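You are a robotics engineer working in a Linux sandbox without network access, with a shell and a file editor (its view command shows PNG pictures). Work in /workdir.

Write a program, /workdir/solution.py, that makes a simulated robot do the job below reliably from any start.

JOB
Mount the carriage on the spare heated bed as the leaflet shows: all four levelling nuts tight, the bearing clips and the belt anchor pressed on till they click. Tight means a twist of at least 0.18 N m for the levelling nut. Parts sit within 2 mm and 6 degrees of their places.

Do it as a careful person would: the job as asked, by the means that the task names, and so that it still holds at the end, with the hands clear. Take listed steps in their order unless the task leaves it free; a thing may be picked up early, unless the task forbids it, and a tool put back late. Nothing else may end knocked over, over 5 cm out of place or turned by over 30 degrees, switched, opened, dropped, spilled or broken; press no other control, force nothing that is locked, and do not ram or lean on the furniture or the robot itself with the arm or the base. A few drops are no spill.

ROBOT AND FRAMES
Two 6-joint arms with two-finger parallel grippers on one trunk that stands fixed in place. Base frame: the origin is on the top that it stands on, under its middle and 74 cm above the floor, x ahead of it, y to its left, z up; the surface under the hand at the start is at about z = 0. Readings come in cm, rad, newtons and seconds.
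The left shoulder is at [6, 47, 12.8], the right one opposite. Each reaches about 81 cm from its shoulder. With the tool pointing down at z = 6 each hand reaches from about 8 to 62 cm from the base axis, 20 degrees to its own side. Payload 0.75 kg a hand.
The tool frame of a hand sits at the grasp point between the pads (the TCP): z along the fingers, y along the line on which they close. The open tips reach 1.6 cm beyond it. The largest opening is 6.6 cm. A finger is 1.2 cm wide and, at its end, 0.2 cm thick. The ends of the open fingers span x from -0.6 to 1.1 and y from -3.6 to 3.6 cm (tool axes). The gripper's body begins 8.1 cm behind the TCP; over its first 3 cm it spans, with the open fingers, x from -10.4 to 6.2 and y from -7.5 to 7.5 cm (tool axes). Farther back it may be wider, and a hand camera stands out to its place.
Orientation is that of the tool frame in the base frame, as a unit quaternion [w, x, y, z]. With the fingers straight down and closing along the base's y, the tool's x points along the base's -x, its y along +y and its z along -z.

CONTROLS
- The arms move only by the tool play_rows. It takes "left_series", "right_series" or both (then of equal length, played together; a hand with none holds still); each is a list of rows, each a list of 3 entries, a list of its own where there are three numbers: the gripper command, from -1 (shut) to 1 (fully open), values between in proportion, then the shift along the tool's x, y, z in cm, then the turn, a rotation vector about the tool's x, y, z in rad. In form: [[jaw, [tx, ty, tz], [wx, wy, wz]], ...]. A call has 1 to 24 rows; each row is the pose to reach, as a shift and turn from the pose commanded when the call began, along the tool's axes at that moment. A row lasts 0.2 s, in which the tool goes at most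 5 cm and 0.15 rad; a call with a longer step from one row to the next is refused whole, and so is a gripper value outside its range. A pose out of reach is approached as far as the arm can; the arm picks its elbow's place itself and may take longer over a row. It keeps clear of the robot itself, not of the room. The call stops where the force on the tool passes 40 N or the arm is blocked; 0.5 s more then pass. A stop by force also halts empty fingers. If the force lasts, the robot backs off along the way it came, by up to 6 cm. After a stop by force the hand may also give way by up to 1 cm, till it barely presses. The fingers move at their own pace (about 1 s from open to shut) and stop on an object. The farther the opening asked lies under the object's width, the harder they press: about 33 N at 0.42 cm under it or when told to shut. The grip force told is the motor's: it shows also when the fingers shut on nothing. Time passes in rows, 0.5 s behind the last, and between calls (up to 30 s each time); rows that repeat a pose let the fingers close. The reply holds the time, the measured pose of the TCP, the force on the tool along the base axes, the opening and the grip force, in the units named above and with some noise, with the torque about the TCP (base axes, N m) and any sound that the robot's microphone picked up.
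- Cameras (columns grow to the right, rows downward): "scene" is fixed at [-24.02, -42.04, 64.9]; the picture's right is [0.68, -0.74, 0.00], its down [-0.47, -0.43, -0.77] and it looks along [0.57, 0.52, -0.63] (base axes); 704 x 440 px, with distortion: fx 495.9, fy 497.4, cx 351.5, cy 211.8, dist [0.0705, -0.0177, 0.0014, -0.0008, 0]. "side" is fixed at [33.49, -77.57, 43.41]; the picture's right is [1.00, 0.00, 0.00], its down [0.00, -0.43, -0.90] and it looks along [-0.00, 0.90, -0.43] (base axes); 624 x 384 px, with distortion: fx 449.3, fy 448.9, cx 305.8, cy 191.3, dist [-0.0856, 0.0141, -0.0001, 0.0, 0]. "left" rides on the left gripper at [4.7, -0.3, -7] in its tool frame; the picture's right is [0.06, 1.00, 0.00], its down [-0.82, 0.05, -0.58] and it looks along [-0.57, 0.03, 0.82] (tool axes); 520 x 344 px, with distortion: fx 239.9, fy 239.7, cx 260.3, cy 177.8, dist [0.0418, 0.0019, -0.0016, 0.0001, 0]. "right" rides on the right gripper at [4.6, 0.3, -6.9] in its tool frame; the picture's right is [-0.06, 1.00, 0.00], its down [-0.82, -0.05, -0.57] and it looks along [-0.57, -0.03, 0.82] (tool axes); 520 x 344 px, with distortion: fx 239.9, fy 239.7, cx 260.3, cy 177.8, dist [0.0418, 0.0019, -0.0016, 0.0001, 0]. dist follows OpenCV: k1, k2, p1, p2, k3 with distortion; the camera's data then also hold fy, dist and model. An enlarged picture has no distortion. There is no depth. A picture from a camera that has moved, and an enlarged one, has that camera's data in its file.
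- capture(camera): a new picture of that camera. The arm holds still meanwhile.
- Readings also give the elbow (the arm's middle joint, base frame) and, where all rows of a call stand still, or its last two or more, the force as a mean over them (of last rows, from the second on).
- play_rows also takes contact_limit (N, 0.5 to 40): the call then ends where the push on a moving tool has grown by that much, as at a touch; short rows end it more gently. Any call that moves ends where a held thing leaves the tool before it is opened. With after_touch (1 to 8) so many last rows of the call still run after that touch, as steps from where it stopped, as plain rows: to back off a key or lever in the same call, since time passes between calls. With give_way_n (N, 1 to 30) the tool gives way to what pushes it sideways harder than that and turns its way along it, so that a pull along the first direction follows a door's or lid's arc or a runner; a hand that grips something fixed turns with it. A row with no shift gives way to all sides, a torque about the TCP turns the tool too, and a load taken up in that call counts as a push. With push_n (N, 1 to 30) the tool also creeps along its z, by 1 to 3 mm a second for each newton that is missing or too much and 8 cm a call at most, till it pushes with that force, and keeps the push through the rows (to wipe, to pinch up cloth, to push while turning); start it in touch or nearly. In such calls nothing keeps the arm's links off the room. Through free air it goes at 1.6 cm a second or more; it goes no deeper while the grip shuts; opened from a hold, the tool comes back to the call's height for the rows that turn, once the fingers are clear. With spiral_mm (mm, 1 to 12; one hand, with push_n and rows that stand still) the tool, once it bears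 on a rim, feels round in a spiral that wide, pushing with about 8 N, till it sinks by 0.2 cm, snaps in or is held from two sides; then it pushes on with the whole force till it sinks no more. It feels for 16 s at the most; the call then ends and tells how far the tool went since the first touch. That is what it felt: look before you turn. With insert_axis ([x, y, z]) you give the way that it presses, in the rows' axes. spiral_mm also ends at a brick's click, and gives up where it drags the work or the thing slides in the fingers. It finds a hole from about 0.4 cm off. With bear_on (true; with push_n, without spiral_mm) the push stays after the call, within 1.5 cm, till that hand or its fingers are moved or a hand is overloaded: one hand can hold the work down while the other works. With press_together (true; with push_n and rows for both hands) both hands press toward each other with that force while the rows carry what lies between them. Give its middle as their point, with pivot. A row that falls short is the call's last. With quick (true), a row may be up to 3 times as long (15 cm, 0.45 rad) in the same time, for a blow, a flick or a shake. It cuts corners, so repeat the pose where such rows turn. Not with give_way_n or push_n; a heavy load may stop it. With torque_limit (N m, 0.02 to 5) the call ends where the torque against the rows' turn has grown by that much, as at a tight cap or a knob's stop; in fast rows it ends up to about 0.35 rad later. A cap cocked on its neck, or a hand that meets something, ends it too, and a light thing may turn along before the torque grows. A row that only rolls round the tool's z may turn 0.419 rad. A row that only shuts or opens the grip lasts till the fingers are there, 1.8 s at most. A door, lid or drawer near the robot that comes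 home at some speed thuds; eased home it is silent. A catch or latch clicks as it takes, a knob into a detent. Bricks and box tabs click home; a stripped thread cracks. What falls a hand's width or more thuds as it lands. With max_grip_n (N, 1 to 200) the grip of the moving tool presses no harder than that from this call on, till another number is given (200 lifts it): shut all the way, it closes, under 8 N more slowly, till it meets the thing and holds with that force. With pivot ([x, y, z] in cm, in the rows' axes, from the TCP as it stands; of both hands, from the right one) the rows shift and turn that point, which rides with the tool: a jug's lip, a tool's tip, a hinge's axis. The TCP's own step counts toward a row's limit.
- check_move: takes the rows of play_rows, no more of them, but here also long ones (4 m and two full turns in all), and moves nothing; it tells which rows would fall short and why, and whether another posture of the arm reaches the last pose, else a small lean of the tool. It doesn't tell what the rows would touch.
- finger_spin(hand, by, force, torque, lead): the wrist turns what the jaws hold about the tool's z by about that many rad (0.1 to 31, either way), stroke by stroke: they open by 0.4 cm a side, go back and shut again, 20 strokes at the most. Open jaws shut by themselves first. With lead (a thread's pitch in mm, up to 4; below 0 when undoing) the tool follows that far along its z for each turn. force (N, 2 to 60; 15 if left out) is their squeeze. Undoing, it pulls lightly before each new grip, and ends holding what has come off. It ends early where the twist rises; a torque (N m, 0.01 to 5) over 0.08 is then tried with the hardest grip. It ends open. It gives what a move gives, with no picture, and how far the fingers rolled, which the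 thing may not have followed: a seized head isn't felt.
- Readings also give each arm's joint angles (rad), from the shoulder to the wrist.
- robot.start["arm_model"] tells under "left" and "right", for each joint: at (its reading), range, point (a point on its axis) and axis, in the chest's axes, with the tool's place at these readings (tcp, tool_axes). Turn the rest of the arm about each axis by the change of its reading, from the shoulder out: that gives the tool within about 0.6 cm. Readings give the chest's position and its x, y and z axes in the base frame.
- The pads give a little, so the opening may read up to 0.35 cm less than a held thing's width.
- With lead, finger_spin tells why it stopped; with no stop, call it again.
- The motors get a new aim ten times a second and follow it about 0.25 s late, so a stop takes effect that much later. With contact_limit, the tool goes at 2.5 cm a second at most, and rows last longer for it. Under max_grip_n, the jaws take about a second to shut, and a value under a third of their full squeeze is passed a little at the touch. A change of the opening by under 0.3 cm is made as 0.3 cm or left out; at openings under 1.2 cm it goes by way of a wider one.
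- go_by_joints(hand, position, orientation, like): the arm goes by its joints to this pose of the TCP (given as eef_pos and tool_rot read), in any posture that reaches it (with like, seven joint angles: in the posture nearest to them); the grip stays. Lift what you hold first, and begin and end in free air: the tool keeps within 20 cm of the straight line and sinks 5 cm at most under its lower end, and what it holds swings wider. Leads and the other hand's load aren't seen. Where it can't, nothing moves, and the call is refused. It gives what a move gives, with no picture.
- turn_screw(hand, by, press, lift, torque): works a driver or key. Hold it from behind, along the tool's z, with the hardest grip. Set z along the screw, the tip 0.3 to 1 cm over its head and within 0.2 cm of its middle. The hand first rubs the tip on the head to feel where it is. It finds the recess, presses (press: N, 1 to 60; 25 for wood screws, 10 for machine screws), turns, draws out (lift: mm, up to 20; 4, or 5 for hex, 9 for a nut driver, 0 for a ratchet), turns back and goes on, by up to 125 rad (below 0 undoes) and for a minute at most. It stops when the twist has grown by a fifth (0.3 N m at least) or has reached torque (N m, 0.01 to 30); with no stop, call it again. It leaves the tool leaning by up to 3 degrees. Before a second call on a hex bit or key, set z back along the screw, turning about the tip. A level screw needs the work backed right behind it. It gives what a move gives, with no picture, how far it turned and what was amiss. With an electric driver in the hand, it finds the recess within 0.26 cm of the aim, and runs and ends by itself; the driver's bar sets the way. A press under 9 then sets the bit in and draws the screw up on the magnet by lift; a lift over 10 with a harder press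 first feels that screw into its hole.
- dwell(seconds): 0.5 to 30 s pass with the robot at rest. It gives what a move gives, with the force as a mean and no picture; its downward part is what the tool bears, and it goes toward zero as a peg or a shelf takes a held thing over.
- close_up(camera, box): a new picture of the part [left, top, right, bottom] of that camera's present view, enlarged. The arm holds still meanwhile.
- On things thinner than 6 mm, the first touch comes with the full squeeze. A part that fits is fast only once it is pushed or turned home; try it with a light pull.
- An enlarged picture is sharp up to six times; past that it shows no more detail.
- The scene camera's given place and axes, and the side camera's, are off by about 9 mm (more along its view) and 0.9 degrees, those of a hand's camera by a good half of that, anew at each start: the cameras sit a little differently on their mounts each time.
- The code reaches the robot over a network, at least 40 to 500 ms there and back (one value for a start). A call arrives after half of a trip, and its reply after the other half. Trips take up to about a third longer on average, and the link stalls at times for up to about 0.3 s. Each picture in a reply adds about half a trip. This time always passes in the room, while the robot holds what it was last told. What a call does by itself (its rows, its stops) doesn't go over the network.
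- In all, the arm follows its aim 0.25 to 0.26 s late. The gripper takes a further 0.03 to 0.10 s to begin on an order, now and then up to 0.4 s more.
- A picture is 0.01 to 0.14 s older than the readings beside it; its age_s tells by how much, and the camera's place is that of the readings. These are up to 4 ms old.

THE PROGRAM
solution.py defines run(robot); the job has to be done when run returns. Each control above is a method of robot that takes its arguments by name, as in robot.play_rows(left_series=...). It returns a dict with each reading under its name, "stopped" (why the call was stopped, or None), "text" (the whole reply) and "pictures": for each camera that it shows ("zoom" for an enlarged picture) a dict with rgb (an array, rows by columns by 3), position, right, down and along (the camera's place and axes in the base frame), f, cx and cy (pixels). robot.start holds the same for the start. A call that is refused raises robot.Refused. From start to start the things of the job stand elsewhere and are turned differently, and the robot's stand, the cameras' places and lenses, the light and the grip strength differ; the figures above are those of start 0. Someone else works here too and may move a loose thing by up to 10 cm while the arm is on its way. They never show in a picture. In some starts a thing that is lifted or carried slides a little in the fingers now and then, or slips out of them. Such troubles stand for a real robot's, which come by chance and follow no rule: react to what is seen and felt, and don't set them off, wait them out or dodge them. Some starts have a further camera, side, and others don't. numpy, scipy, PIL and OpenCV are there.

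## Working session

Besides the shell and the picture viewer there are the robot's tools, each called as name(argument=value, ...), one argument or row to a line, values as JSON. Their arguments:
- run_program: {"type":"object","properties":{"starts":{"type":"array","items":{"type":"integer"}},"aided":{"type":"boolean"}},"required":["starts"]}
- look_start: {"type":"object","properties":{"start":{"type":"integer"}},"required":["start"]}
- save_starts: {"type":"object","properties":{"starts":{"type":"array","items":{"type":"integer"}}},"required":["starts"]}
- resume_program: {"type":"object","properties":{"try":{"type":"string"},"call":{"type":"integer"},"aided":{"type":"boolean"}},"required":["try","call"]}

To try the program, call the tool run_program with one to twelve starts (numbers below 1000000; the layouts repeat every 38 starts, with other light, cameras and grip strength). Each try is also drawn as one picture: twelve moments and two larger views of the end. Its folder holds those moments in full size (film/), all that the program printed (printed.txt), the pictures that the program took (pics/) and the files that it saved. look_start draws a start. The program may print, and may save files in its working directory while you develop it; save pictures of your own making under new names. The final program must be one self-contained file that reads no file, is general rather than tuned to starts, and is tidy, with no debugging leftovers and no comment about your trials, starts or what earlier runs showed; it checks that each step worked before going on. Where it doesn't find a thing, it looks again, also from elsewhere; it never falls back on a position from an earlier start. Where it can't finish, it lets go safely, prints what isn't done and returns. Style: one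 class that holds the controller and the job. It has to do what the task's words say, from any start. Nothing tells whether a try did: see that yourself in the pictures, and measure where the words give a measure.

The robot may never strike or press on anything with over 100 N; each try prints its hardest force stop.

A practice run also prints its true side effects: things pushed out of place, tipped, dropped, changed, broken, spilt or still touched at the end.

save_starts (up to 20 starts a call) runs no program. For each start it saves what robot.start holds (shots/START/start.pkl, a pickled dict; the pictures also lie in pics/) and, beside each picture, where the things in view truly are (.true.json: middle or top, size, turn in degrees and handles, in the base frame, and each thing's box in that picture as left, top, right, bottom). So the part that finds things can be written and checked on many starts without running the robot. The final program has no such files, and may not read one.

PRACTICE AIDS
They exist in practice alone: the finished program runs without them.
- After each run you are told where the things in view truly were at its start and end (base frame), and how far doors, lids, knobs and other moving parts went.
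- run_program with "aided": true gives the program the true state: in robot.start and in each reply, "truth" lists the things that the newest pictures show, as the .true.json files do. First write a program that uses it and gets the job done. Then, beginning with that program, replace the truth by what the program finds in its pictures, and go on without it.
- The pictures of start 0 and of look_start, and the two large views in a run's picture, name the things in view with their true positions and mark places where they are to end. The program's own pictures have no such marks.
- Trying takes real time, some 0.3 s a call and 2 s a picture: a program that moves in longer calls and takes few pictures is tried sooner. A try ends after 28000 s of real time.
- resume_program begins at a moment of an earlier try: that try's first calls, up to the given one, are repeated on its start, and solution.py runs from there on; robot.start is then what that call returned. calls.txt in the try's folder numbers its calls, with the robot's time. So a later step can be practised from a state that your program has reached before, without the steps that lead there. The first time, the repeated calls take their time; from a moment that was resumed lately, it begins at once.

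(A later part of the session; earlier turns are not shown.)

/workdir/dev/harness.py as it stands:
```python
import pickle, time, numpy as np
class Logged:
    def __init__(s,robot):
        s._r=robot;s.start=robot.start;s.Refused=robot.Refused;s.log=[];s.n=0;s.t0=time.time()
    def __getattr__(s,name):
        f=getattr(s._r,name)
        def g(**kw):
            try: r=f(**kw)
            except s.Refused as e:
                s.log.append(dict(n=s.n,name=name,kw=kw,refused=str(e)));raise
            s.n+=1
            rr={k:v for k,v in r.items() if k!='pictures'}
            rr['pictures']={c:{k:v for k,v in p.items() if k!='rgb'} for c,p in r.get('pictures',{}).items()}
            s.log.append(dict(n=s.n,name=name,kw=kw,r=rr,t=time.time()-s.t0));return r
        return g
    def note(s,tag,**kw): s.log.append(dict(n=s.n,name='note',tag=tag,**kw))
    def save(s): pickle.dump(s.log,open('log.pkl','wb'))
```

```bash
cd /workdir; cat src/e_find.py src/f_handle.py
```

```text
    # ---- finding the parts

    def known_work(self, view, kinds=KINDS):
        """The pixels in which a picture shows the carriage or what is mounted, as far as it is of some kinds."""
        placed = [(self.bed @ part.pose, part) for part in self.mounted]
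        placed += [(part.pose, part) for part in self.parts if part.rest is CARRIAGE]
        hulls = [apply(frame, hull) for frame, part in placed if part.kind in kinds for hull in part.rest.hulls]
        return silhouette(view, np.eye(4), [hull for hull in hulls if apply(inv(view.pose), hull)[:, 2].min() > 1], 3)

    def notice(self, view):
        """Brings the list of loose parts up to date with a picture."""
        work = self.known_work(view)
        for kind in RESTS:
            for border in patches(view, kind):
                loose = work[border[:, 1], border[:, 0]].mean() < 0.5 and stands_alone(view, border)
                found = guesses(view, border, kind, 0) if loose else []
                if found and found[0].share > 0.5 and self.on_table(found[0].pose[:3, 3]):
                    part = next(guess for guess in found if guess.rest is RESTS[kind][0])
                    part.range = length(part.pose[:3, 3] - view.pose[:3, 3])
                    same = [old for old in self.loose(kind) if length(old.pose[:2, 3] - part.pose[:2, 3]) < 1.5]
                    if not same and part.range < 48:
                        self.parts.append(part)
                    elif same and part.range < same[0].range:
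                        vars(same[0]).update(vars(part))

    def loose(self, kind):
        return [part for part in self.parts if part.kind == kind]

    def forget(self, part):
        self.parts = [other for other in self.parts if other is not part]

    def off_nest(self, place):
        return beside(apply(inv(self.bed), place), (12.5, 10))

    def on_table(self, place):
        return (self.off_nest(place) > 0 and length(place[:2] - self.bed[:2, 3]) < 58
                and place[0] < np.interp(place[1], GRID, self.far_edge) + 1)

    def survey(self, hand):
        """Looks over a hand's half of the table, each time from other places."""
        if hand == "right":
            y = self.bed[1, 3] - 27
            stops = [(x, y, 0) for x in (4, 15, 26, 37, 48)]
        else:
            y = self.bed[1, 3] + 12
            stops = [(x, y, 0) for x in (50, 39, 28)] + [(25, y, 2.4), (14, y - 8, 2.4)]
        ahead, aside, turned = [(0, 0, 0), (5, 8, 0.4), (8, -8, -0.4), (-3, 0, 1.6)][self.surveys % 4]
        views = [self.look_at(hand, (x + ahead, y + aside), 23, spin + turned) for x, y, spin in stops]
        return [view for view in views if view]

    def take_stock(self, views):
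        """Maps the table and lists the loose parts anew."""
        self.parts = self.loose("carriage")
        for view in views:
            view.unknown = view.free & ~self.known_work(view)
        if not self.surveys:
            self.far_edge, self.bare = far_edge(views, self.bed[0, 3] + 13), bare_table(views)
        self.surveys += 1
        for view in views:
            self.notice(view)

    def find_carriage(self, *near):
        """Looks near some places, then over the left of the table and the bed, until the carriage is seen."""
        self.parts = [part for part in self.parts if part.kind != "carriage"]
        places = [*near, (27, 42), (20, 44), (36, 42), (26, 32), (40, 30), (48, 44), self.bed[:2, 3]]
        for spin, place in product((0, 1.2), places):
            view = self.look_at("left", place, 26, spin)
            for height in (1.6, 3.8, 0.5) if view else ():
                part = Record(kind="carriage", rest=CARRIAGE, pose=rough_carriage(view, height))
                if self.refit(view, part):
                    self.parts.append(part)
                    return
        raise RuntimeError("the carriage was not found")

    def look_for(self, hand, part):
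        """Looks round the place of a part that is no longer there, from several sides if need be."""
        self.forget(part)
        if part.kind == "carriage":
            self.find_carriage(part.pose[:2, 3])
            return
        if part.pose[2, 3] > 0.6 and self.off_nest(part.pose[:3, 3]) < 3 and self.find_fallen(hand, part.kind):
            return
        known = len(self.loose(part.kind))
        for spin in heading(self.tool(hand) @ DOWN) + np.array([0, 1.6, -1.6, 3.1]):
            view = self.look_at(hand, part.pose[:2, 3], 21, spin, 5)
            if view:
                self.notice(view)
            if len(self.loose(part.kind)) > known:
                return

    def strays(self, view, kind):
        """The likeliest guesses at a part that a picture shows loose on the bed or on the carriage's plate."""
        found = []
        for floor in (0, PLATE_HEIGHT):
            if kind == "bearing":
                found += [find_bearing(view, self.bed @ shift(2.2 * x, 2.2 * y, floor), rest)
                          for x, y, rest in product(range(-5, 6), range(-4, 5), RESTS[kind])]
            else:
                found += [guess for border in patches(view, kind)
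                          for guess in guesses(view, border, kind, BED_HEIGHT + floor)[:1]]
        found = [guess for guess in found
                 if self.off_nest(guess.pose[:3, 3]) < 0 and shows(view, project(view, guess.pose, (0, 0, 1)))]
        # Many a dark gap looks like the end of a standing bearing.
        return sorted(found, key=lambda guess: 0.3 * guess.rest.round - guess.share)[:6]

    def find_fallen(self, hand, kind):
        """Looks at the work from several sides. Tells whether two close pictures agree on a part that lies on it."""
        def look(place, zoom):
            view = self.look(hand, place[:3, 3], zoom)
            view.free &= ~self.known_work(view, [kind])
            return view

        seen = []
        for spin in heading(self.tool(hand) @ DOWN) + np.array([0, 1.6, -1.6, 3.1, 0.8, -0.8]):
            if self.look_at(hand, self.bed[:2, 3], 21, spin, 5):
                for part in seen:
                    again = Record(kind=kind, rest=part.rest, pose=part.pose, range=0)
                    if self.refit(look(part.pose, 4), again) and length(again.pose[:3, 3] - part.pose[:3, 3]) < 0.45:
                        self.say('FALLEN', kind, apply(inv(self.bed), again.pose[:3, 3]), again.rest.size)
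                        self.parts.append(again)
                        return True
                strays = self.strays(look(self.bed, 1.8), kind)
                seen += [part for part in strays if self.refit(look(part.pose, 4), part)]
        return False

    # ---- choosing grips

    def blocks(self, besides=None):
        """The blocks of all that stands on the table."""
        things = [(self.bed @ part.pose, part.rest.blocks) for part in self.mounted] + [(self.bed, BED_BLOCKS)]
        things += [(part.pose, part.rest.blocks) for part in self.parts if part is not besides]
        return [(place @ frame, *sizes) for place, blocks in things for frame, *sizes in blocks]

    @staticmethod
    def grips(name, rest, direct):
        """Ways to hold a part, each with the tool's pose in the part's frame.

        A direct grip is for fitting the part, or for righting it if it has tipped over. Any other just moves it.
        """
        kind, skews, grips = KINDS[name], SKEWS[:1], []
        spins, leans, height = range(0, 360, 15) if rest.round else kind.spins, kind.leans, kind.height
        if not direct:
            spins = spins if rest.round else (rest.side, (rest.side + 180) % 360) if rest.righted else (0, 90, 180, 270)
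            skews = SKEWS[:1] if name == "nut" else SKEWS[:3] if rest.round else SKEWS
            leans, height = LEANS, max(0.3, rest.size[2] - 1.15)
        elif rest.righted:
            skews, spins, leans = SKEWS[::3], (rest.side,), (RIGHTING_LEAN,)
            height = np.clip(rest.size[2] / 2 - 0.5, 0.15, 0.95)
        for (turned, tipped), lean, spin in product(skews, leans, spins):
            tips = shift(z=height + 0.5 * abs(np.sin(lean * DEG)) + abs(tipped) / 60) @ turn(Z, spin * DEG)
            skew = tips @ turn(Z, turned * DEG) @ turn(X, tipped * DEG) @ inv(tips)
            cost = abs(lean) / 10 + (spin not in kind.spins) * (not rest.round) + abs(turned) / 4 + abs(tipped) / 4
            grips.append(Record(tool=skew @ tips @ turn(Y, lean * DEG) @ DOWN @ shift(-kind.pad, 0, -TIP[2]), skew=skew,
                                width=rest.size[0 if spin % 180 == 90 else 1], style=(lean, 0 if rest.round else spin),
                                height=height, deeper=0.15 if direct else height - 0.1, cost=cost))
        return grips

    def seat_grips(self, hand, kind, seat):
        """The fitting grips with which a hand can bring a part to a seat."""
        grips, costs = self.grips(kind, CARRIAGE if kind == "carriage" else RESTS[kind][0], True), {}
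        for grip in grips:
            if grip.style not in costs:
                place = self.best_turn(hand, kind, inv(grip.tool), self.bed @ seat)
                steady = place is not None and self.solve(hand, place @ grip.tool)[2] > STEADY_ELBOW
                costs[grip.style] = self.effort(hand, place @ grip.tool) if steady else np.inf
            grip.cost += costs[grip.style]
        return [grip for grip in grips if np.isfinite(grip.cost)]

    def reaches(self, hand, tool, opening, blocks=()):
        """Whether a hand can come down to a pose with room to spare."""
        above = shift(z=4) @ tool
        return (self.solve(hand, tool) is not None and self.solve(hand, above) is not None
                and self.clearance(tool, opening, blocks) > 0.2 and self.clearance(above, opening) > 0.2)

    def effort(self, hand, tool):
        """Prefers a wrist near the middle of its range and an arm that isn't stretched."""
        joints = self.solve(hand, tool)
        if joints is None:
            return np.inf
        return 0.2 * abs(joints[5]) + 0.5 * abs(joints[3]) + 5 * max(0, STEADY_ELBOW + 0.15 - joints[2])

    def failures_at(self, part):
        return [failure for failure in self.failures if length(failure.place - part.pose[:2, 3]) < 2.5]

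    def best_grip(self, hand, part, grips, blocks=None):
        """Of some grips, the one that is easiest where the part lies, or None."""
        blocks = self.blocks(part) if blocks is None else blocks
        near = [block for block in blocks if length(block[0][:2, 3] - part.pose[:2, 3]) < 14 + max(block[1])]
        best, failed = None, [(failure.hand, failure.style) for failure in self.failures_at(part)]
        for grip in grips:
            tool, opening = part.pose @ grip.tool, grip.width + JAW_GAP
            if (best is None or grip.cost < best.cost) and self.reaches(hand, tool, opening, near):
                cost = grip.cost + self.effort(hand, tool) + 2 * max(0, 0.7 - self.clearance(tool, opening, near))
                cost += 2 * len(failed) + 3 * failed.count((hand, grip.style))
                if best is None or cost < best.cost:
                    best = Record(**{**vars(grip), "cost": cost})
        return best

    def best_turn(self, hand, kind, offset, place):
        """Of the equal ways to set a held part at a place, an easy one in which the camera faces the work, or None."""
        def cost(way):
            tool = way @ inv(offset)
            return self.effort(hand, tool) + 0.07 * tool[:2, 0] @ (self.bed[:2, 3] - place[:2, 3])

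        ways = [place @ turn(Z, angle) for angle in KINDS[kind].turns]
        ways = [way for way in ways if self.reaches(hand, way @ shift(z=max(0, KINDS[kind].entry - 2)) @ inv(offset), 4)
                and np.isfinite(cost(way))]
        return min(ways, key=cost, default=None)

    # ---- picking up

    def set_jaws(self, hand, opening):
        arm = self.arms[hand]
        arm.opening = opening
        self.send(hand, [arm.command] * 2)

    def refit(self, view, part):
        """Fits a loose part closely in a picture. Tells whether it is there."""
        if part.kind == "carriage":
            fit = track_shape(view, part.rest.body, part.pose, (1, 1, 0.4, 0.08, 0.08, 0.1), (14, 10, 6, 4, 3, 2))
            found = fit.score > KINDS[part.kind].score and fit.count > 70
            part.pose = fit.pose if found else part.pose
            return found
        if part.kind == "bearing":
            starts = [find_bearing(view, part.pose, rest) for rest in RESTS["bearing"]]
            starts = [start for start in starts if start.share > 0.15]
        else:
            starts = [guess for border in patches(view, part.kind)
                      for guess in guesses(view, border, part.kind, part.pose[2, 3])
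                      if length(guess.pose[:2, 3] - part.pose[:2, 3]) < 2] + [Record(rest=part.rest, pose=part.pose)]
        spread = (0.5, 0.5, 0.07, 0.004, 0.004, 0.3)
        fits = [(track_part(view, start.rest, start.rest.body, start.pose, spread, (10, 6, 3, 2)), start.rest)
                for start in starts]
        fit, rest = max(fits, key=lambda found: found[0].count * found[0].score, default=(None, None))
        if fit is None or fit.score < KINDS[part.kind].score + 0.05 * bool(rest.righted) or fit.count < 20:
            return False
        rest, angle = (part.rest if part.rest.round else rest, 0) if rest.round else (rest, heading(fit.pose))
        if rest is part.rest and not rest.round and np.cos(angle - heading(part.pose)) < 0:
            angle += np.pi
        part.rest, part.pose = rest, shift(*fit.pose[:3, 3]) @ turn(Z, angle)
        return True

    def pick(self, hand, part, grips):
        """Takes a loose part with one of some grips, looking at it twice on the way. Tells whether it is held."""
        def find_again():
            if self.refit(self.look(hand, part.pose[:3, 3], 1 if rest is CARRIAGE else 2.5), part):
                self.say('found', part.kind, part.pose[:3, 3], part.rest.size) if part.rest.righted or rest.righted else 0
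                return part.rest is rest
            self.look_for(hand, part)
            return False

        arm, rest, grip = self.arms[hand], part.rest, self.best_grip(hand, part, grips)
        arm.opening = min(FULL_OPENING, grip.width + JAW_GAP)
        self.travel(hand, shift(z=4) @ part.pose @ grip.tool)
        grip = find_again() and self.best_grip(hand, part, grips)
        if not grip:
            return False
        tool = part.pose @ grip.tool
        arm.opening = min(FULL_OPENING, grip.width + JAW_GAP)
        if length(untwist(inv(self.tool(hand)) @ tool)[3:]) > 0.5:
            self.swing(hand, self.raised(hand, shift(z=4) @ tool, 0))
        self.line(hand, shift(z=rest.size[2] - grip.height + 0.7) @ tool)
        return (find_again() and self.reaches(hand, part.pose @ grip.tool, arm.opening)
                and self.grasp(hand, part, grip, self.blocks(part)))

    def grasp(self, hand, part, grip, blocks=()):
        """Comes down on a part among some blocks, shuts the jaws and lifts. Tells whether the hand holds it."""
        arm, tips = self.arms[hand], part.pose @ grip.tool @ shift(*TIP)
        if not self.hover(hand, part.pose @ grip.tool, 0.8):
            return False
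        self.trim(hand, shift(*TIP), tips, 0.12, 0.03)
        self.level_tips(hand, tips[2, 3] - grip.deeper, tips[2, 3] + 0.22)
        astray = apply(self.tool(hand), TIP) - tips[:3, 3]
        if (length(astray[:2]) > 0.55 or not -grip.deeper - 0.15 < astray[2] < 0.37
                or self.clearance(self.tool(hand), arm.opening, blocks) < 0):
            self.say('ASTRAY', astray, self.clearance(self.tool(hand), arm.opening, blocks))
            self.lift(hand, 4, blocks)
            return False
        offset = inv(self.tool(hand)) @ part.pose @ grip.skew
        if part.kind != "spacer":
            # A hard part is touched lightly first, so that it doesn't jump.
            self.set_jaws(hand, grip.width - 0.15)
        self.set_jaws(hand, 0)
        if abs(self.width(hand) - grip.width) > 0.45:
            self.say('missed', self.width(hand), grip.width)
            self.let_go(hand, blocks)
            return False
        self.forget(part)
        offset = shift(y=-offset[1, 3]) @ offset
        squash = inv(offset) @ np.diag([1, SPACER_SQUASH if part.kind == "spacer" else 1, 1, 1]) @ offset
        arm.held = Record(kind=part.kind, rest=part.rest, body=shape(moved(squash, part.rest.solids)), offset=offset,
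                          width=self.width(hand), grip=grip, origin=part.pose)
        self.say('picked', part.kind, part.pose[:3, 3], offset[:3, 3], self.width(hand), hand, grip.style, untwist(grip.skew)[3:] * 57, astray)
        self.lift(hand, 3, blocks)
        return True

    def lift(self, hand, height, blocks=()):
        """Lifts the hand, drawing it away from a block that it is close to."""
        tool, width = self.tool(hand), self.width(hand)
        x, y = max(product((0, -1, 1), repeat=2),
                   key=lambda way: min(self.clearance(shift(*way, 1) @ tool, width, blocks), 1.2) - 0.1 * length(way))
        self.line(hand, shift(x, y, height) @ tool, speed=2 * height)

    def let_go(self, hand, blocks=()):
        self.arms[hand].held = None
        self.set_jaws(hand, self.width(hand) + 1)
        self.lift(hand, 4, blocks)

    def free_spots(self):
        """Places on the bare table with room round them, those between the two arms first."""
        bare = cv2.erode(self.bare.astype(np.uint8), np.ones((5, 5)))
        spots = np.array([(x, y, 0) for x in range(12, 50, 2) for y in range(-24, 40, 2) if bare[x + 90, y + 90]])
        for frame, half, radius, _ in self.blocks():
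            spots = spots[beside(apply(inv(frame), spots), half) > radius + 4]
        return spots[np.argsort(length(spots - (18, 0, 0)))]

    def best_spot(self, hand, offset, takers):
        """Where a hand can put down a part, if possible so that one of the takers' grips gets it from there."""
        options, blocks = [], self.blocks()
        for spot, angle in product(self.free_spots()[:100], np.arange(0, 360, 30) * DEG):
            part = Record(pose=shift(*spot) @ turn(Z, angle))
            if self.reaches(hand, part.pose @ inv(offset), 4.5, blocks):
                grips = [self.best_grip(taker, part, grips) for taker, grips in takers.items()]
                cost = min((grip.cost for grip in grips if grip), default=50)
                options.append((cost + self.effort(hand, part.pose @ inv(offset)), part.pose))
            if sum(cost < 50 or not takers for cost, _ in options) > 15:
                break
        return min(options, key=lambda option: option[0], default=(0, self.arms[hand].held.origin))[1]

    def carry_level(self, hand, start, goal):
        """Takes the carriage to or from the bed, turning it only over the bed, where its corners have room."""
        offset, (x, y) = self.arms[hand].held.offset, self.bed[:2, 3]
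        if self.tool("right")[1, 3] > -42:
            self.park("right")
        ends = []
        for end in (start, goal):
            stops = [end[:2, 3], (x, end[1, 3]), (x, y)] if abs(end[1, 3] - y) > 5 else [(x, y)]
            ends.append([shift(*stop, self.bed[2, 3] + 7.5) @ turn(Z, heading(end)) @ inv(offset) for stop in stops])
        for tool in ends[0]:
            self.line(hand, tool)
        self.swing(hand, self.raised(hand, ends[1][-1], 0))
        for tool in ends[1][-2::-1]:
            self.line(hand, tool)
        self.line(hand, goal @ inv(offset), speed=6)

    def put_down(self, hand, takers):
        """Sets the held part down: the carriage on its stand, any other where one of the takers' grips can get it."""
        held = self.arms[hand].held
        for _ in range(4):
            if held.rest is CARRIAGE:
                place = held.origin
                self.carry_level(hand, self.tool(hand) @ held.offset, shift(z=2) @ place)
            else:
                place = self.best_spot(hand, held.offset, takers)
                self.travel(hand, shift(z=3) @ place @ inv(held.offset))
            if (self.hover(hand, place @ inv(held.offset), 0.7)
                    and self.feel_down(hand, held.offset, place[2, 3] - 0.2) < 0.95):
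                break
            self.say('NO ROOM', place[:3, 3])
            self.bare[tuple(np.searchsorted(GRID, place[:2, 3]))] = False
        self.relax(hand)
        landed = self.tool(hand) @ held.offset
        self.parts.append(Record(kind=held.kind, rest=held.rest, range=0,
                                 pose=shift(*landed[:2, 3], place[2, 3]) @ turn(Z, heading(landed))))
        self.let_go(hand)

    def fetch(self, kind, seat):
        """Gets a part into a hand that can bring it to a seat, by way of the table if need be. Gives that hand."""
        def direct(hand, rest):
            return self.grips(kind, rest, True) if rest.righted else fitting[hand]

        def moving(_, rest):
            return [] if rest is CARRIAGE else self.grips(kind, rest, False)

        def easiest(grips_of, failures):
            options = [(self.best_grip(hand, part, grips_of(hand, part.rest)), hand, part, grips_of)
                       for hand, part in product(SIDE, self.loose(kind)) if len(self.failures_at(part)) <= failures]
            # A part that lies on the work is in the way, so it is taken first.
            return min((option for option in options if option[0]), default=None,
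                       key=lambda option: (option[2].pose[2, 3] < 0.6, option[0].cost + (option[1] == "left")))

        fitting = {hand: self.seat_grips(hand, kind, seat) for hand in SIDE}
        for _ in range(18):
            option = easiest(direct, 0) or easiest(moving, 2) or easiest(direct, 3)
            if option is None:
                self.say('SEARCH', kind)
                self.failures = []
                if kind == "carriage":
                    self.find_carriage()
                else:
                    self.take_stock([view for hand in SIDE for view in self.survey(hand)])
                    if not self.loose(kind):
                        self.find_fallen("right" if self.surveys % 2 else "left", kind)
                continue
            grip, hand, part, grips_of = option
            attempt = Record(place=part.pose[:2, 3], hand=hand, style=grip.style)
            if not self.pick(hand, part, grips_of(hand, part.rest)):
                self.failures.append(attempt)
                continue
            self.failures, held = [], self.arms[hand].held
            if grips_of is direct:
                if not held.rest.righted:
                    return hand
                held.offset, held.rest = held.offset @ held.rest.frame @ inv(held.rest.righted.frame), held.rest.righted
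            self.put_down(hand, {taker: direct(taker, held.rest) for taker in SIDE})
        raise RuntimeError(f"no {kind} could be picked up")

    # ---- guiding a part home

    def see_held(self, hand, view):
        """Measures how the held part sits in the fingers, where it may have slid down, and hides it in the picture."""
        def merit(fit):
            change = untwist(inv(prior) @ fit.pose)
            return fit.score - 0.1 * length(change[:3]) - 1.7 * length(change[3:5])

        held = self.arms[hand].held
        prior = view.tool @ held.offset
        starts = [(0, 0.03, (14, 8, 4, 2))] + [(slid, 0.01, (6, 3, 2)) for slid in (0, 0.25, 0.5, 0.8)]
        fit = max((track_part(view, held.rest, held.body, shift(z=-slid) @ prior,
                              (0.15, 0.15, 0.1, tip, tip, 0.05), reaches) for slid, tip, reaches in starts), key=merit)
        if fit.score > KINDS[held.kind].score:
            held.offset = inv(view.tool) @ fit.pose
        self.say('held %.2f' % fit.score)
        view.free = view.free & ~silhouette(view, view.tool @ held.offset, held.rest.hulls, 4)

    def work_shape(self, kind):
        """What guides a kind of part to its seat, before all else that is mounted so far, in the bed's frame."""
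        guides, backdrop = list(SOLIDS["bed"]), list(SOLIDS["nest"])
        if kind in ("bearing", "clip", "anchor"):
            guides, backdrop = [], guides + backdrop
        for part in self.mounted:
            solids = [solid for solid in moved(part.pose, part.rest.solids) if solid[2] not in ("hole", "wood")]
            guiding = part.kind == "spacer" if kind == "carriage" else part.kind == "carriage"
            (guides if guiding else backdrop).extend(solids)
        return shape(guides, backdrop)

    def gauge(self, hand, work, zooms=(1, 2.5)):
        """Sees the held part and the work in the same pictures. Gives the work's pose as seen, or None."""
        held = self.arms[hand].held
        prior, spread, best = self.bed, np.array((0.3, 0.3, 0.2, 0.01, 0.01, 0.01)), 0
        if held.kind == "spacer":
            spread = np.array((0.2, 0.2, 0.02, 0.002, 0.002, 0.006))
        for zoom in (1,) if held.rest is CARRIAGE else zooms:
            view = self.look(hand, (self.tool(hand) @ held.offset)[:3, 3], zoom)
            self.see_held(hand, view)
            fit = track_shape(view, self.work_shape(held.kind), prior, spread, (10, 6, 3, 2), work)
            self.say('gauge %.2f/%d' % (fit.score, fit.count), untwist(inv(self.bed) @ fit.pose) * [1, 1, 1, 57, 57, 57], held.offset[:3, 3], held.offset[2, :2] * 57)
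            best = max(best, fit.score)
            if fit.score > 0.5:
                work, prior, spread = fit.pose, fit.pose, spread / 10
        return work if best > 0.3 else None
```

```bash
cd /workdir; cat src/g_place.py; cat clean.sh mk.sh
```

```text
    def engage(self, hand, seat):
        """Brings the held part into its seat, and presses it on if it snaps. Gives the seat's pose, or None."""
        held = self.arms[hand].held
        kind, self.snapped = KINDS[held.kind], False
        place = self.best_turn(hand, held.kind, held.offset, self.bed @ seat)
        if place is None:
            return None
        seat, level = inv(self.bed) @ place, kind.entry
        if held.rest is CARRIAGE:
            self.carry_level(hand, self.tool(hand) @ held.offset, place @ shift(z=level + 2))
        else:
            self.travel(hand, place @ shift(z=level + 2.2) @ inv(held.offset))
        work = self.gauge(hand, self.bed, (1,))
        if work is None or not self.hover(hand, work @ seat @ shift(z=level) @ inv(held.offset), 0.8):
            return None
        # The odds of where the seat truly is, as seen from where the pictures put it. Each miss lowers them there.
        offsets = np.array(list(product(np.arange(-0.4, 0.41, 0.02), repeat=2)))
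        bias = CLIP_BIAS * (held.kind == "clip") * inv(held.offset)[:2, 0]
        odds = (1 + (length(offsets + bias) / 0.12) ** 2) ** -1.5
        for _ in range(14):
            work = self.gauge(hand, work)
            if work is None:
                break
            place = work @ seat @ shift(*offsets[odds.argmax()])
            self.trim(hand, held.offset, place @ shift(z=level), 0.04, 0.1 if held.rest.round else 0.005)
            height = self.feel_down(hand, held.offset, place[2, 3] + kind.inside - 0.12) + kind.inside - 0.12
            self.say('stop %.2f' % height, offsets[odds.argmax()], self.tool(hand)[:3, :3].T @ ((self.tool(hand) @ held.offset)[:3, 3] - (work @ seat)[:3, 3]))
            if height < kind.inside and (not kind.snaps or self.snap_on(hand)):
                return work @ seat
            landed = (inv(work @ seat) @ self.tool(hand) @ held.offset)[:2, 3]
            play = kind.play[::-1] if height > kind.entry + 0.1 else kind.play
            odds *= 1 - 0.8 * np.exp(-length((offsets - landed) / play) ** 2)
            level = np.clip(height, kind.entry - 0.15, kind.entry + 0.3)
            self.sink(hand, min(height - level, 0) - 0.55)
            self.relax(hand)
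        self.line(hand, shift(z=3) @ self.tool(hand), speed=6)
        return None

    def snap_on(self, hand):
        """Presses the held part harder and harder until it clicks, and then home. Tells whether it stays on."""
        for force in (10, 16, 22, 27, 31, 34):
            self.press(hand, force)
            self.say('press', force, (self.tool(hand) @ self.arms[hand].held.offset)[:3, 3], self.state[hand + '_wrist_force'], self.snapped)
            if self.snapped:
                self.press(hand, force)
                self.say('home', force, (self.tool(hand) @ self.arms[hand].held.offset)[:3, 3], self.state[hand + '_wrist_force'], self.snapped)
                break
        self.relax(hand)
        return self.snapped

    def level_tips(self, hand, low, high):
        """Brings the open fingertips between two heights."""
        for _ in range(6):
            height = apply(self.tool(hand), TIP)[2]
            if low < height < high:
                return
            if height > high:
                self.feel_down(hand, shift(*TIP), high - 0.15, 0.15)
            else:
                self.sink(hand, height - min(high, low + 0.4))
            self.relax(hand)

    def grip_nut(self, hand, nut, place):
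        """Takes a new hold of a nut on its stud, with the wrist wound back. Gives the nut's pose, or None."""
        def astride(nut_pose):
            return shift(*nut_pose[:3, 3] + (0, 0, 0.4)) @ turn(Z, heading(self.tool(hand))) @ turn(X, np.pi)

        tips, plate = shift(0.28, 0, TIP[2]), self.bed[2, 3] + PLATE_HEIGHT
        for _ in range(6):
            self.set_jaws(hand, NUT_OPENING)
            if self.joints(hand)[2] < STEADY_ELBOW:
                # A stretched arm sways and straightens little by little, so it starts anew from higher up.
                self.hover(hand, astride(place) @ inv(tips), 1.2)
            self.level_tips(hand, plate + 0.3, plate + 4)
            wound = abs(self.joints(hand)[5] - SIDE[hand] * ROLL) < 0.05
            if not wound and self.roll(hand, -ROLL, torque_limit=0.3)["stopped"]:
                self.sink(hand, -1)
                continue
            view = self.look(hand, place[:3, 3], 2)
            seen = self.sight(view, nut, place)
            if seen is None:
                nearby = Record(kind="nut", rest=nut.rest, pose=place)
                place = nearby.pose if self.refit(view, nearby) else place
                continue
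            place = shift(*seen[:3, 3])
            self.trim(hand, tips, astride(place), 0.1, 0.1)
            self.level_tips(hand, seen[2, 3] + 0.25, seen[2, 3] + 0.6)
            self.set_jaws(hand, 0)
            self.say('  grip', (inv(self.tool(hand)) @ place)[:3, 3], self.width(hand))
            if 3 < self.width(hand) < 3.5 and 0.17 < apply(self.tool(hand), TIP)[2] - seen[2, 3] < 0.68:
                return place
        return None

    def tighten(self, hand, place):
        """Turns a gripped nut on in small steps, up to TWIST. Gives the greatest twist that it has taken.

        A twist doesn't count if the fingertips have come so low that they may have caught on the carriage.
        """
        twists = []
        for angle in np.arange(0.12, 1.3, 0.12):
            self.roll(hand, angle - ROLL, 0.07)
            torque = self.send(hand, [self.arms[hand].command] * 4)[hand + "_wrist_torque"][2]
            lag = abs(self.joints(hand)[5] - self.arms[hand].command[5])
            twists.append((torque + WRIST_STIFFNESS * lag) / 2 - WRIST_FRICTION)
            if twists[-1] > TWIST or twists[-1] < max(twists) - 0.2 or self.width(hand) < 3.1:
                break
        self.say('tighten', np.array(twists), torque, lag, self.width(hand), apply(self.tool(hand), TIP)[2] - place[2, 3])
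        return max(twists) if apply(self.tool(hand), TIP)[2] > place[2, 3] + 0.1 else 0

    def screw_down(self, nut):
        """Screws a nut tight with the hand that is less stretched there. Tells whether it is on its stud."""
        place = self.bed @ nut.pose @ shift(z=THREAD_LENGTH)
        tools = [place @ grip.tool for grip in self.grips("nut", nut.rest, True) if grip.style[0] == 0]
        options = [(hand, self.solve(hand, tool), tool) for hand, tool in product(SIDE, tools)]
        hand, _, tool = max((option for option in options if option[1] is not None),
                            key=lambda option: option[1][2] + SIDE[option[0]] * option[1][5] / 10)
        for _ in range(3):
            self.arms[hand].opening = NUT_OPENING
            self.travel(hand, shift(z=2.5) @ tool)
            if self.hover(hand, tool, 1.2) and self.wind(hand, nut, place):
                return True
            if self.misfit(hand, nut) is None:
                return False
        raise RuntimeError("a nut stays loose on its stud")

    def wind(self, hand, nut, place):
        """Turns a nut down its stud, stroke by stroke, and lets it go. Tells whether it is tight."""
        seated, twist, lowest = False, 0, None
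        for stroke in range(24):
            place = self.grip_nut(hand, nut, place)
            if place is None:
                break
            if lowest is not None and place[2, 3] > lowest[2, 3] + 0.3:
                place = self.reseat_bed(hand, place, lowest @ turn(Z, 2.4 * stroke) @ shift(0.1))
                continue
            lowest = place
            if seated:
                twist = self.tighten(hand, place)
                seated = twist > 0.1
                if twist > TWIST:
                    break
            else:
                # A light push keeps the turning hand from lifting the bed out of its nest.
                self.press(hand, 1.5)
                reply = self.roll(hand, ROLL, torque_limit=0.12)
                seated = "torque" in (reply["stopped"] or "")
                self.say('stroke', seated, (inv(self.tool(hand)) @ place)[:3, 3], self.joints(hand)[5].round(2), self.width(hand), reply[hand + '_wrist_torque'])
                self.relax(hand)
        self.let_go(hand)
        return twist > TWIST

    def reseat_bed(self, hand, place, home):
        """Guides a bed that rides on the rim of its nest back in, by a gripped nut. Gives the nut's new pose."""
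        offset = inv(self.tool(hand)) @ place
        self.say('RIDING', place[:3, 3] - home[:3, 3])
        self.sink(hand, -0.15)
        self.trim(hand, offset, shift(*home[:2, 3], (self.tool(hand) @ offset)[2, 3]), 0.05, 0.1)
        self.feel_down(hand, offset, home[2, 3] - 0.1)
        self.relax(hand)
        return shift(*(self.tool(hand) @ offset)[:3, 3])

    def sight(self, view, part, place):
        """Where a picture shows a part that should be on the work at about a place, or None."""
        others = [solid for other in self.mounted for solid in moved(inv(part.pose) @ other.pose, other.rest.solids)]
        body = shape(part.rest.solids, others + moved(inv(part.pose), SOLIDS["bed"]))
        # A bearing that has caught on a stop of its cradle shows that by its slant.
        turns = (0.15, 0.001, 0.01) if part.kind == "bearing" else (0.03, 0.03, 0.03)
        fit = max((track_part(view, part.rest, body, place, (0.3, 0.3, 0.15, *turns), reaches)
                   for reaches in ((4, 3, 2), (14, 8, 4, 2))), key=lambda fit: fit.count)
        self.say('sight', part.kind, '%.2f/%d' % (fit.score, fit.count), untwist(inv(self.bed @ part.pose) @ fit.pose) * [1, 1, 1, 57, 57, 57])
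        found = fit.score > 0.7 * KINDS[part.kind].score and length(fit.pose[:3, 3] - place[:3, 3]) < 0.7
        return fit.pose if found else None

    def misfit(self, hand, part):
        """The shift and turn of a part from its seat, seen against the work round it; None if it isn't there."""
        seat = self.bed @ part.pose
        for zoom in (1, 1, 1) if part.rest is CARRIAGE else (1.5, 2.5, 1):
            view = self.look(hand, seat[:3, 3], zoom)
            around = Record(**{**vars(view), "free": view.free & ~silhouette(view, seat, part.rest.hulls, 8)})
            work = track_shape(around, self.work_shape(part.kind), self.bed, (0.3, 0.3, 0.15, 0.01, 0.01, 0.01),
                               (10, 6, 3, 2))
            place = (work.pose if work.score > 0.5 else self.bed) @ part.pose
            seen = self.sight(view, part, place)
            if seen is not None:
                error = untwist(inv(place) @ seen)
                self.say('misfit', part.kind, '%.2f/%d' % (work.score, work.count), error * [1, 1, 1, 57, 57, 57])
                return error
            self.line(hand, shift(z=1) @ self.tool(hand) @ turn(Z, 0.3))
        return None

    def make_fast(self, hand, part):
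        """Tells whether a part that has been let go sits as it should: a nut tight, and any other in its place."""
        if KINDS[part.kind].snaps:
            return self.snapped
        error = self.misfit(hand, part)
        if part.kind == "nut":
            if error is None or error[2] > THREAD_LENGTH / 2:
                return self.screw_down(part)
            part.rest = UPTURNED_NUT
            return False
        return (error is not None and (np.abs(error[:3]) < KINDS[part.kind].leeway).all()
                and tilt(twist(error)) < 3.3 * DEG)

    def fit_part(self, hand, seat):
        """Puts the held part in its seat. Tells whether it sits there; if not, it goes back on the table."""
        held = self.arms[hand].held
        place = self.engage(hand, seat)
        if place is not None:
            if held.kind in ("spacer", "carriage"):
                self.line(hand, place @ shift(z=0.5) @ inv(held.offset), speed=4)
            if held.kind in ("carriage", "nut"):
                self.feel_down(hand, held.offset, place[2, 3] - 0.3)
            self.relax(hand)
            self.let_go(hand)
            part = Record(kind=held.kind, rest=held.rest, pose=seat)
            if self.make_fast(hand, part):
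                self.say('== fitted', held.kind)
                self.mounted.append(part)
                return True
            self.say('AMISS', held.kind)
            part.pose, held.grip.tool, held.grip.skew = place, inv(held.offset), np.eye(4)
            if part.rest is RESTS["nut"][0] or not self.grasp(hand, part, held.grip):
                self.look_for(hand, part)
                return False
            self.arms[hand].held.origin = held.origin
        self.say('SET ASIDE', held.kind)
        self.put_down(hand, {})
        return False

    # ---- the job

    def mount_part(self, kind, seat):
        for _ in range(6):
            try:
                if self.fit_part(self.fetch(kind, seat), seat):
                    return
            except InterruptedError as slip:
                self.say('SLIP', slip)
                hand = next(hand for hand, arm in self.arms.items() if arm.held)
                part = Record(kind=kind, pose=self.tool(hand) @ self.arms[hand].held.offset)
                self.let_go(hand)
                self.look_for(hand, part)
        raise RuntimeError(f"a {kind} could not be fitted")

    def prepare(self):
        """Calibrates both arms and finds the parts."""
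        for hand in SIDE:
            self.resync(hand)
        self.park("right")
        self.find_bed()
        views = []
        for hand in SIDE:
            self.calibrate(hand)
            self.adjust()
            views += self.survey(hand)
            if hand == "left":
                self.find_carriage()
        self.take_stock(views)
        self.say(self.bed[:3, 3], [(p.kind[:2], *p.pose[:2, 3].round(1).tolist()) for p in self.parts])

    def clear_hands(self):
        """Sets down what the hands still hold, and takes them out of the way."""
        for hand, arm in sorted(self.arms.items(), key=lambda item: self.tool(item[0])[2, 3]):
            try:
                if arm.held:
                    self.line(hand, shift(z=3) @ self.tool(hand), speed=6)
                    self.put_down(hand, {})
                elif self.width(hand) > arm.opening + 0.5:
                    self.let_go(hand)
                self.park(hand)
            except (InterruptedError, self.robot.Refused) as trouble:
                arm.held = None
                print(f"The {hand} hand could not be cleared: {trouble}")

    def work(self):
        """Does the whole job, or as much of it as can be done, and ends with the hands clear."""
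        try:
            self.prepare()
            for kind, seats in STEPS.items():
                for seat in seats:
                    self.mount_part(kind, seat)
        except (RuntimeError, ValueError, self.robot.Refused) as trouble:
            self.say(traceback.format_exc())
            missing = [kind for kind, seats in STEPS.items() for _ in seats][len(self.mounted):]
            print(f"Not done: {trouble}. Still to be mounted: {', '.join(missing)}.")
        self.clear_hands()
#!/bin/bash
cd /workdir; cat src/[a-z]_*.py | grep -v '^ *self\.say(' > solution.py
printf '\n\ndef run(robot):\n    Assembler(robot).work()\n' >> solution.py
python -c "import solution" && wc -l solution.py; grep -n 'say\|traceback' solution.py
#!/bin/bash
cd /workdir; cat src/[a-z]_*.py > dev/job.py; cat dev/job.py dev/trailer.py dev/exp/common.py dev/exp/$1.py > solution.py; python -c "import ast;ast.parse(open('solution.py').read())"; wc -l dev/job.py
```

```bash
cd /workdir; awk -F'[][ ]' '$2>=400 && $2<=670' runs/055_start20/dev.txt | grep -vE "trim|feel|held|gauge" | cut -c1-190 | head -40; echo; awk -F'[][ ]' '$2>=840 && $2<=1080' runs/055_start20/dev.txt | grep -vE "trim|feel|held|gauge" | cut -c1-190 | head -40
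```

```text
[406 628s] stop 1.06 [ 0.   -0.02] [ 0.04 -0.1  -1.06]
[414 638s] sight nut 0.97/184 [ 0.01  0.09  0.14 -0.48 -0.48  0.01]
[414 638s] misfit nut 0.85/94 [-0.09 -0.04  0.12 -0.53 -0.43 -0.  ]
[414 638s] AMISS nut
[424 650s] picked nut [27.23 -1.59  3.31] [0.26 0.   1.98] 3.2 right (0, 0) [0. 0. 0.] [-0.02  0.04  0.09]
[425 652s] SET ASIDE nut
[442 678s] found nut [14.14 -2.05  0.09] [3.35 3.35 1.  ]
[444 681s] found nut [14.14 -2.07  0.13] [3.35 3.35 1.  ]
[454 695s] picked nut [14.14 -2.07  0.13] [-0.08  0.    1.95] 3.27 right (38, 0) [ 0.    0.   14.92] [-0.08  0.05  0.06]
[473 728s] found nut [24.48 -9.57  0.1 ] [3.35 1.   3.35]
[475 730s] found nut [24.48 -9.54  0.12] [3.35 1.   3.35]
[482 740s] ASTRAY [-0.    0.08  0.12] -0.027097913795889106
[488 750s] found nut [51.05  5.36  0.1 ] [3.35 3.35 1.  ]
[493 760s] found nut [24.45 -9.53  0.15] [3.35 1.   3.35]
[495 762s] found nut [24.45 -9.54  0.14] [3.35 1.   3.35]
[506 776s] missed 0.0 3.3502814508745486
[515 793s] found nut [50.98  5.36  0.1 ] [3.35 3.35 1.  ]
[517 795s] found nut [51.    5.36  0.03] [3.35 3.35 1.  ]
[524 805s] picked nut [51.    5.36  0.03] [0.29 0.   1.96] 3.25 left (-20, 0) [0. 0. 0.] [-0.06  0.13 -0.14]
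[542 838s] found nut [24.5  -9.29  0.15] [3.35 1.   3.35]
[544 840s] found nut [24.49 -9.28  0.11] [3.35 1.   3.35]
[552 851s] ASTRAY [-0.05  0.08  0.01] -0.005532699479343428
[559 868s] found nut [14.19 -1.95  0.07] [3.35 3.35 1.  ]
[565 886s] found nut [14.25 -1.96  0.11] [3.35 3.35 1.  ]
[575 899s] picked nut [14.25 -1.96  0.11] [-0.01  0.    1.95] 3.25 right (38, 0) [ 0.    0.   14.92] [-0.04  0.02  0.01]
[595 939s] found nut [24.49 -9.29  0.08] [3.35 1.   3.35]
[597 941s] found nut [24.5  -9.29  0.09] [3.35 1.   3.35]
[605 951s] picked nut [24.5  -9.29  0.09] [-0.57  0.    2.73] 3.2 right (38, 270) [0. 0. 0.] [0.01 0.06 0.17]
[638 1008s] picked nut [12.03 -9.83  0.15] [0.34 0.   1.76] 3.27 right (0, 0) [ 0.  0. -0.] [-0.15  0.08 -0.14]
[656 1033s] stop 0.89 [0. 0.] [ 0.07 -0.06 -0.89]
[664 1042s] sight nut 0.98/190 [-0.03  0.07  0.49 -0.43 -0.47  0.07]
[664 1042s] misfit nut 0.83/99 [-0.05 -0.08  0.48 -0.49 -0.45 -0.  ]

[844 1343s] sight nut 0.93/193 [0.05 0.11 0.11 0.19 0.32 0.25]
[844 1343s] misfit nut 0.89/128 [-0.01  0.    0.14  0.13  0.15 -0.  ]
[844 1343s] AMISS nut
[854 1356s] picked nut [42.05 18.41  3.28] [0.21 0.   2.  ] 3.27 left (0, 0) [0. 0. 0.] [0.11 0.15 0.03]
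[855 1358s] SET ASIDE nut
[874 1392s] found nut [13.96 -1.41  0.13] [3.35 3.35 1.  ]
[876 1395s] found nut [13.96 -1.4   0.11] [3.35 3.35 1.  ]
[887 1409s] picked nut [13.96 -1.4   0.11] [0.06 0.   1.99] 3.27 right (38, 0) [ 0.    0.   14.92] [-0.09 -0.08  0.  ]
[906 1443s] found nut [24.24 -9.52  0.11] [3.35 1.   3.35]
[908 1445s] found nut [24.26 -9.51  0.16] [3.35 1.   3.35]
[916 1455s] ASTRAY [-0.06  0.07 -0.04] -0.03625407212923859
[921 1462s] found nut [24.2  -9.5   0.17] [3.35 1.   3.35]
[923 1464s] found nut [24.2  -9.49  0.16] [3.35 1.   3.35]
[933 1477s] missed 0.0 3.3502814508745486
[941 1492s] found nut [24.23 -9.32  0.11] [3.35 1.   3.35]
[943 1494s] found nut [24.22 -9.35  0.08] [3.35 1.   3.35]
[953 1507s] missed 0.0 3.3502814508745486
[961 1525s] found nut [24.28 -9.11  0.15] [3.35 1.   3.35]
[963 1527s] found nut [24.27 -9.1   0.11] [3.35 1.   3.35]
[970 1536s] ASTRAY [0.12 0.05 0.07] -0.019025864091218647
[971 1538s] SEARCH nut
[1005 1609s] found nut [24.21 -9.1  -0.03] [3.35 1.   3.35]
[1022 1637s] picked nut [ 48.45 -18.39   0.1 ] [0.27 0.   1.74] 3.25 right (0, 0) [0. 0. 0.] [ 0.04 -0.12 -0.16]
[1055 1691s] picked nut [14.   -1.88  0.05] [0.27 0.   1.8 ] 3.25 left (0, 0) [0. 0. 0.] [ 0.06  0.05 -0.1 ]
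[1069 1713s] stop 0.97 [0. 0.] [-0.06  0.02 -0.97]
[1077 1721s] sight nut 0.96/226 [ 0.08  0.06  0.46 -0.1   0.47  0.24]
[1077 1721s] misfit nut 0.98/137 [-0.02 -0.06  0.55 -0.15  0.2   0.  ]
```

```bash
cd /workdir; ./mk.sh full; cat dev/trailer.py dev/exp/full.py | head -60
```

```text
1976 dev/job.py


import sys; sys.path.insert(0,'/workdir/dev')
import harness, copy, traceback
np.set_printoptions(precision=2,suppress=True,linewidth=200)
RESUME=None
class Dev(Assembler):
    def say(self,*a):
        with open('dev.txt','a') as f: print('[%d %.0fs]'%(self.robot.n,self.state['clock']),*a,file=f)
    def look(self,hand,*a,**k):
        v=super().look(hand,*a,**k);v.n=self.robot.n
        self.robot.note('look',hand=hand,pose=v.pose,tool=v.tool,joints=v.joints,width=self.width(hand),wood=v.wood,bed=self.bed);return v
    def follow(self,hand,path,**k):
        q0=self.joints(hand);c0=self.arms[hand].command.copy();r=super().follow(hand,path,**k);h=self.arms[hand].held
        self.robot.note('follow',hand=hand,q0=q0,c0=c0,path=np.array(path),q=self.joints(hand),c=self.arms[hand].command.copy(),held=h and h.kind)
        return r
    def call(self,control,**k):
        r=super().call(control,**k)
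        x={k:v for k,v in r.items() if v and not k.startswith(('left_','right_','chest','pictures','truth','text','clock','stopped in','stops so','hardest')) and 'joints allow' not in k}
        if x and 'torque grew' not in str(x): self.say('NOTE',control,str(x)[:250])
        return r
    def snapshot(self,name):
        pickle_state={k:v for k,v in vars(self).items() if k not in('robot','state')}
        harness.pickle.dump((self.robot.n,pickle_state),open('snap_%s.pkl'%name,'wb'))
    def restore(self,path):
        n,st=harness.pickle.load(open(path,'rb'));vars(self).update(st)
        for p in self.parts+self.mounted+[a.held for a in self.arms.values()]:
            if p is not None and p.kind=='carriage': p.rest=CARRIAGE
            if p is not None and p.kind in RESTS: p.rest=min(RESTS[p.kind],key=lambda r:np.abs(r.frame[:3,:3]-p.rest.frame[:3,:3]).sum())
        self.robot.n=n
_ts=track_shape
def track_shape(view,body,*a,**k):
    f=_ts(view,body,*a,**k)
    JOB.robot.note('fit',view=getattr(view,'n',None),pose=f.pose,score=f.score,count=f.count,edges=getattr(f,'edges',None));return f
def run(robot):
    global JOB
    robot=harness.Logged(robot)
    if RESUME: JOB=job=Dev.__new__(Dev);job.robot=robot;job.state=robot.start;job.restore(RESUME)
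    else: JOB=job=Dev(robot)
    try: experiment(job)
    except Exception: traceback.print_exc(file=sys.stdout)
    finally:
        robot.save();print('press',job.state.get('hardest press of base, trunk or arm so far'),'stops',job.state.get('stops so far'))
def experiment(j):
    j.work()
```

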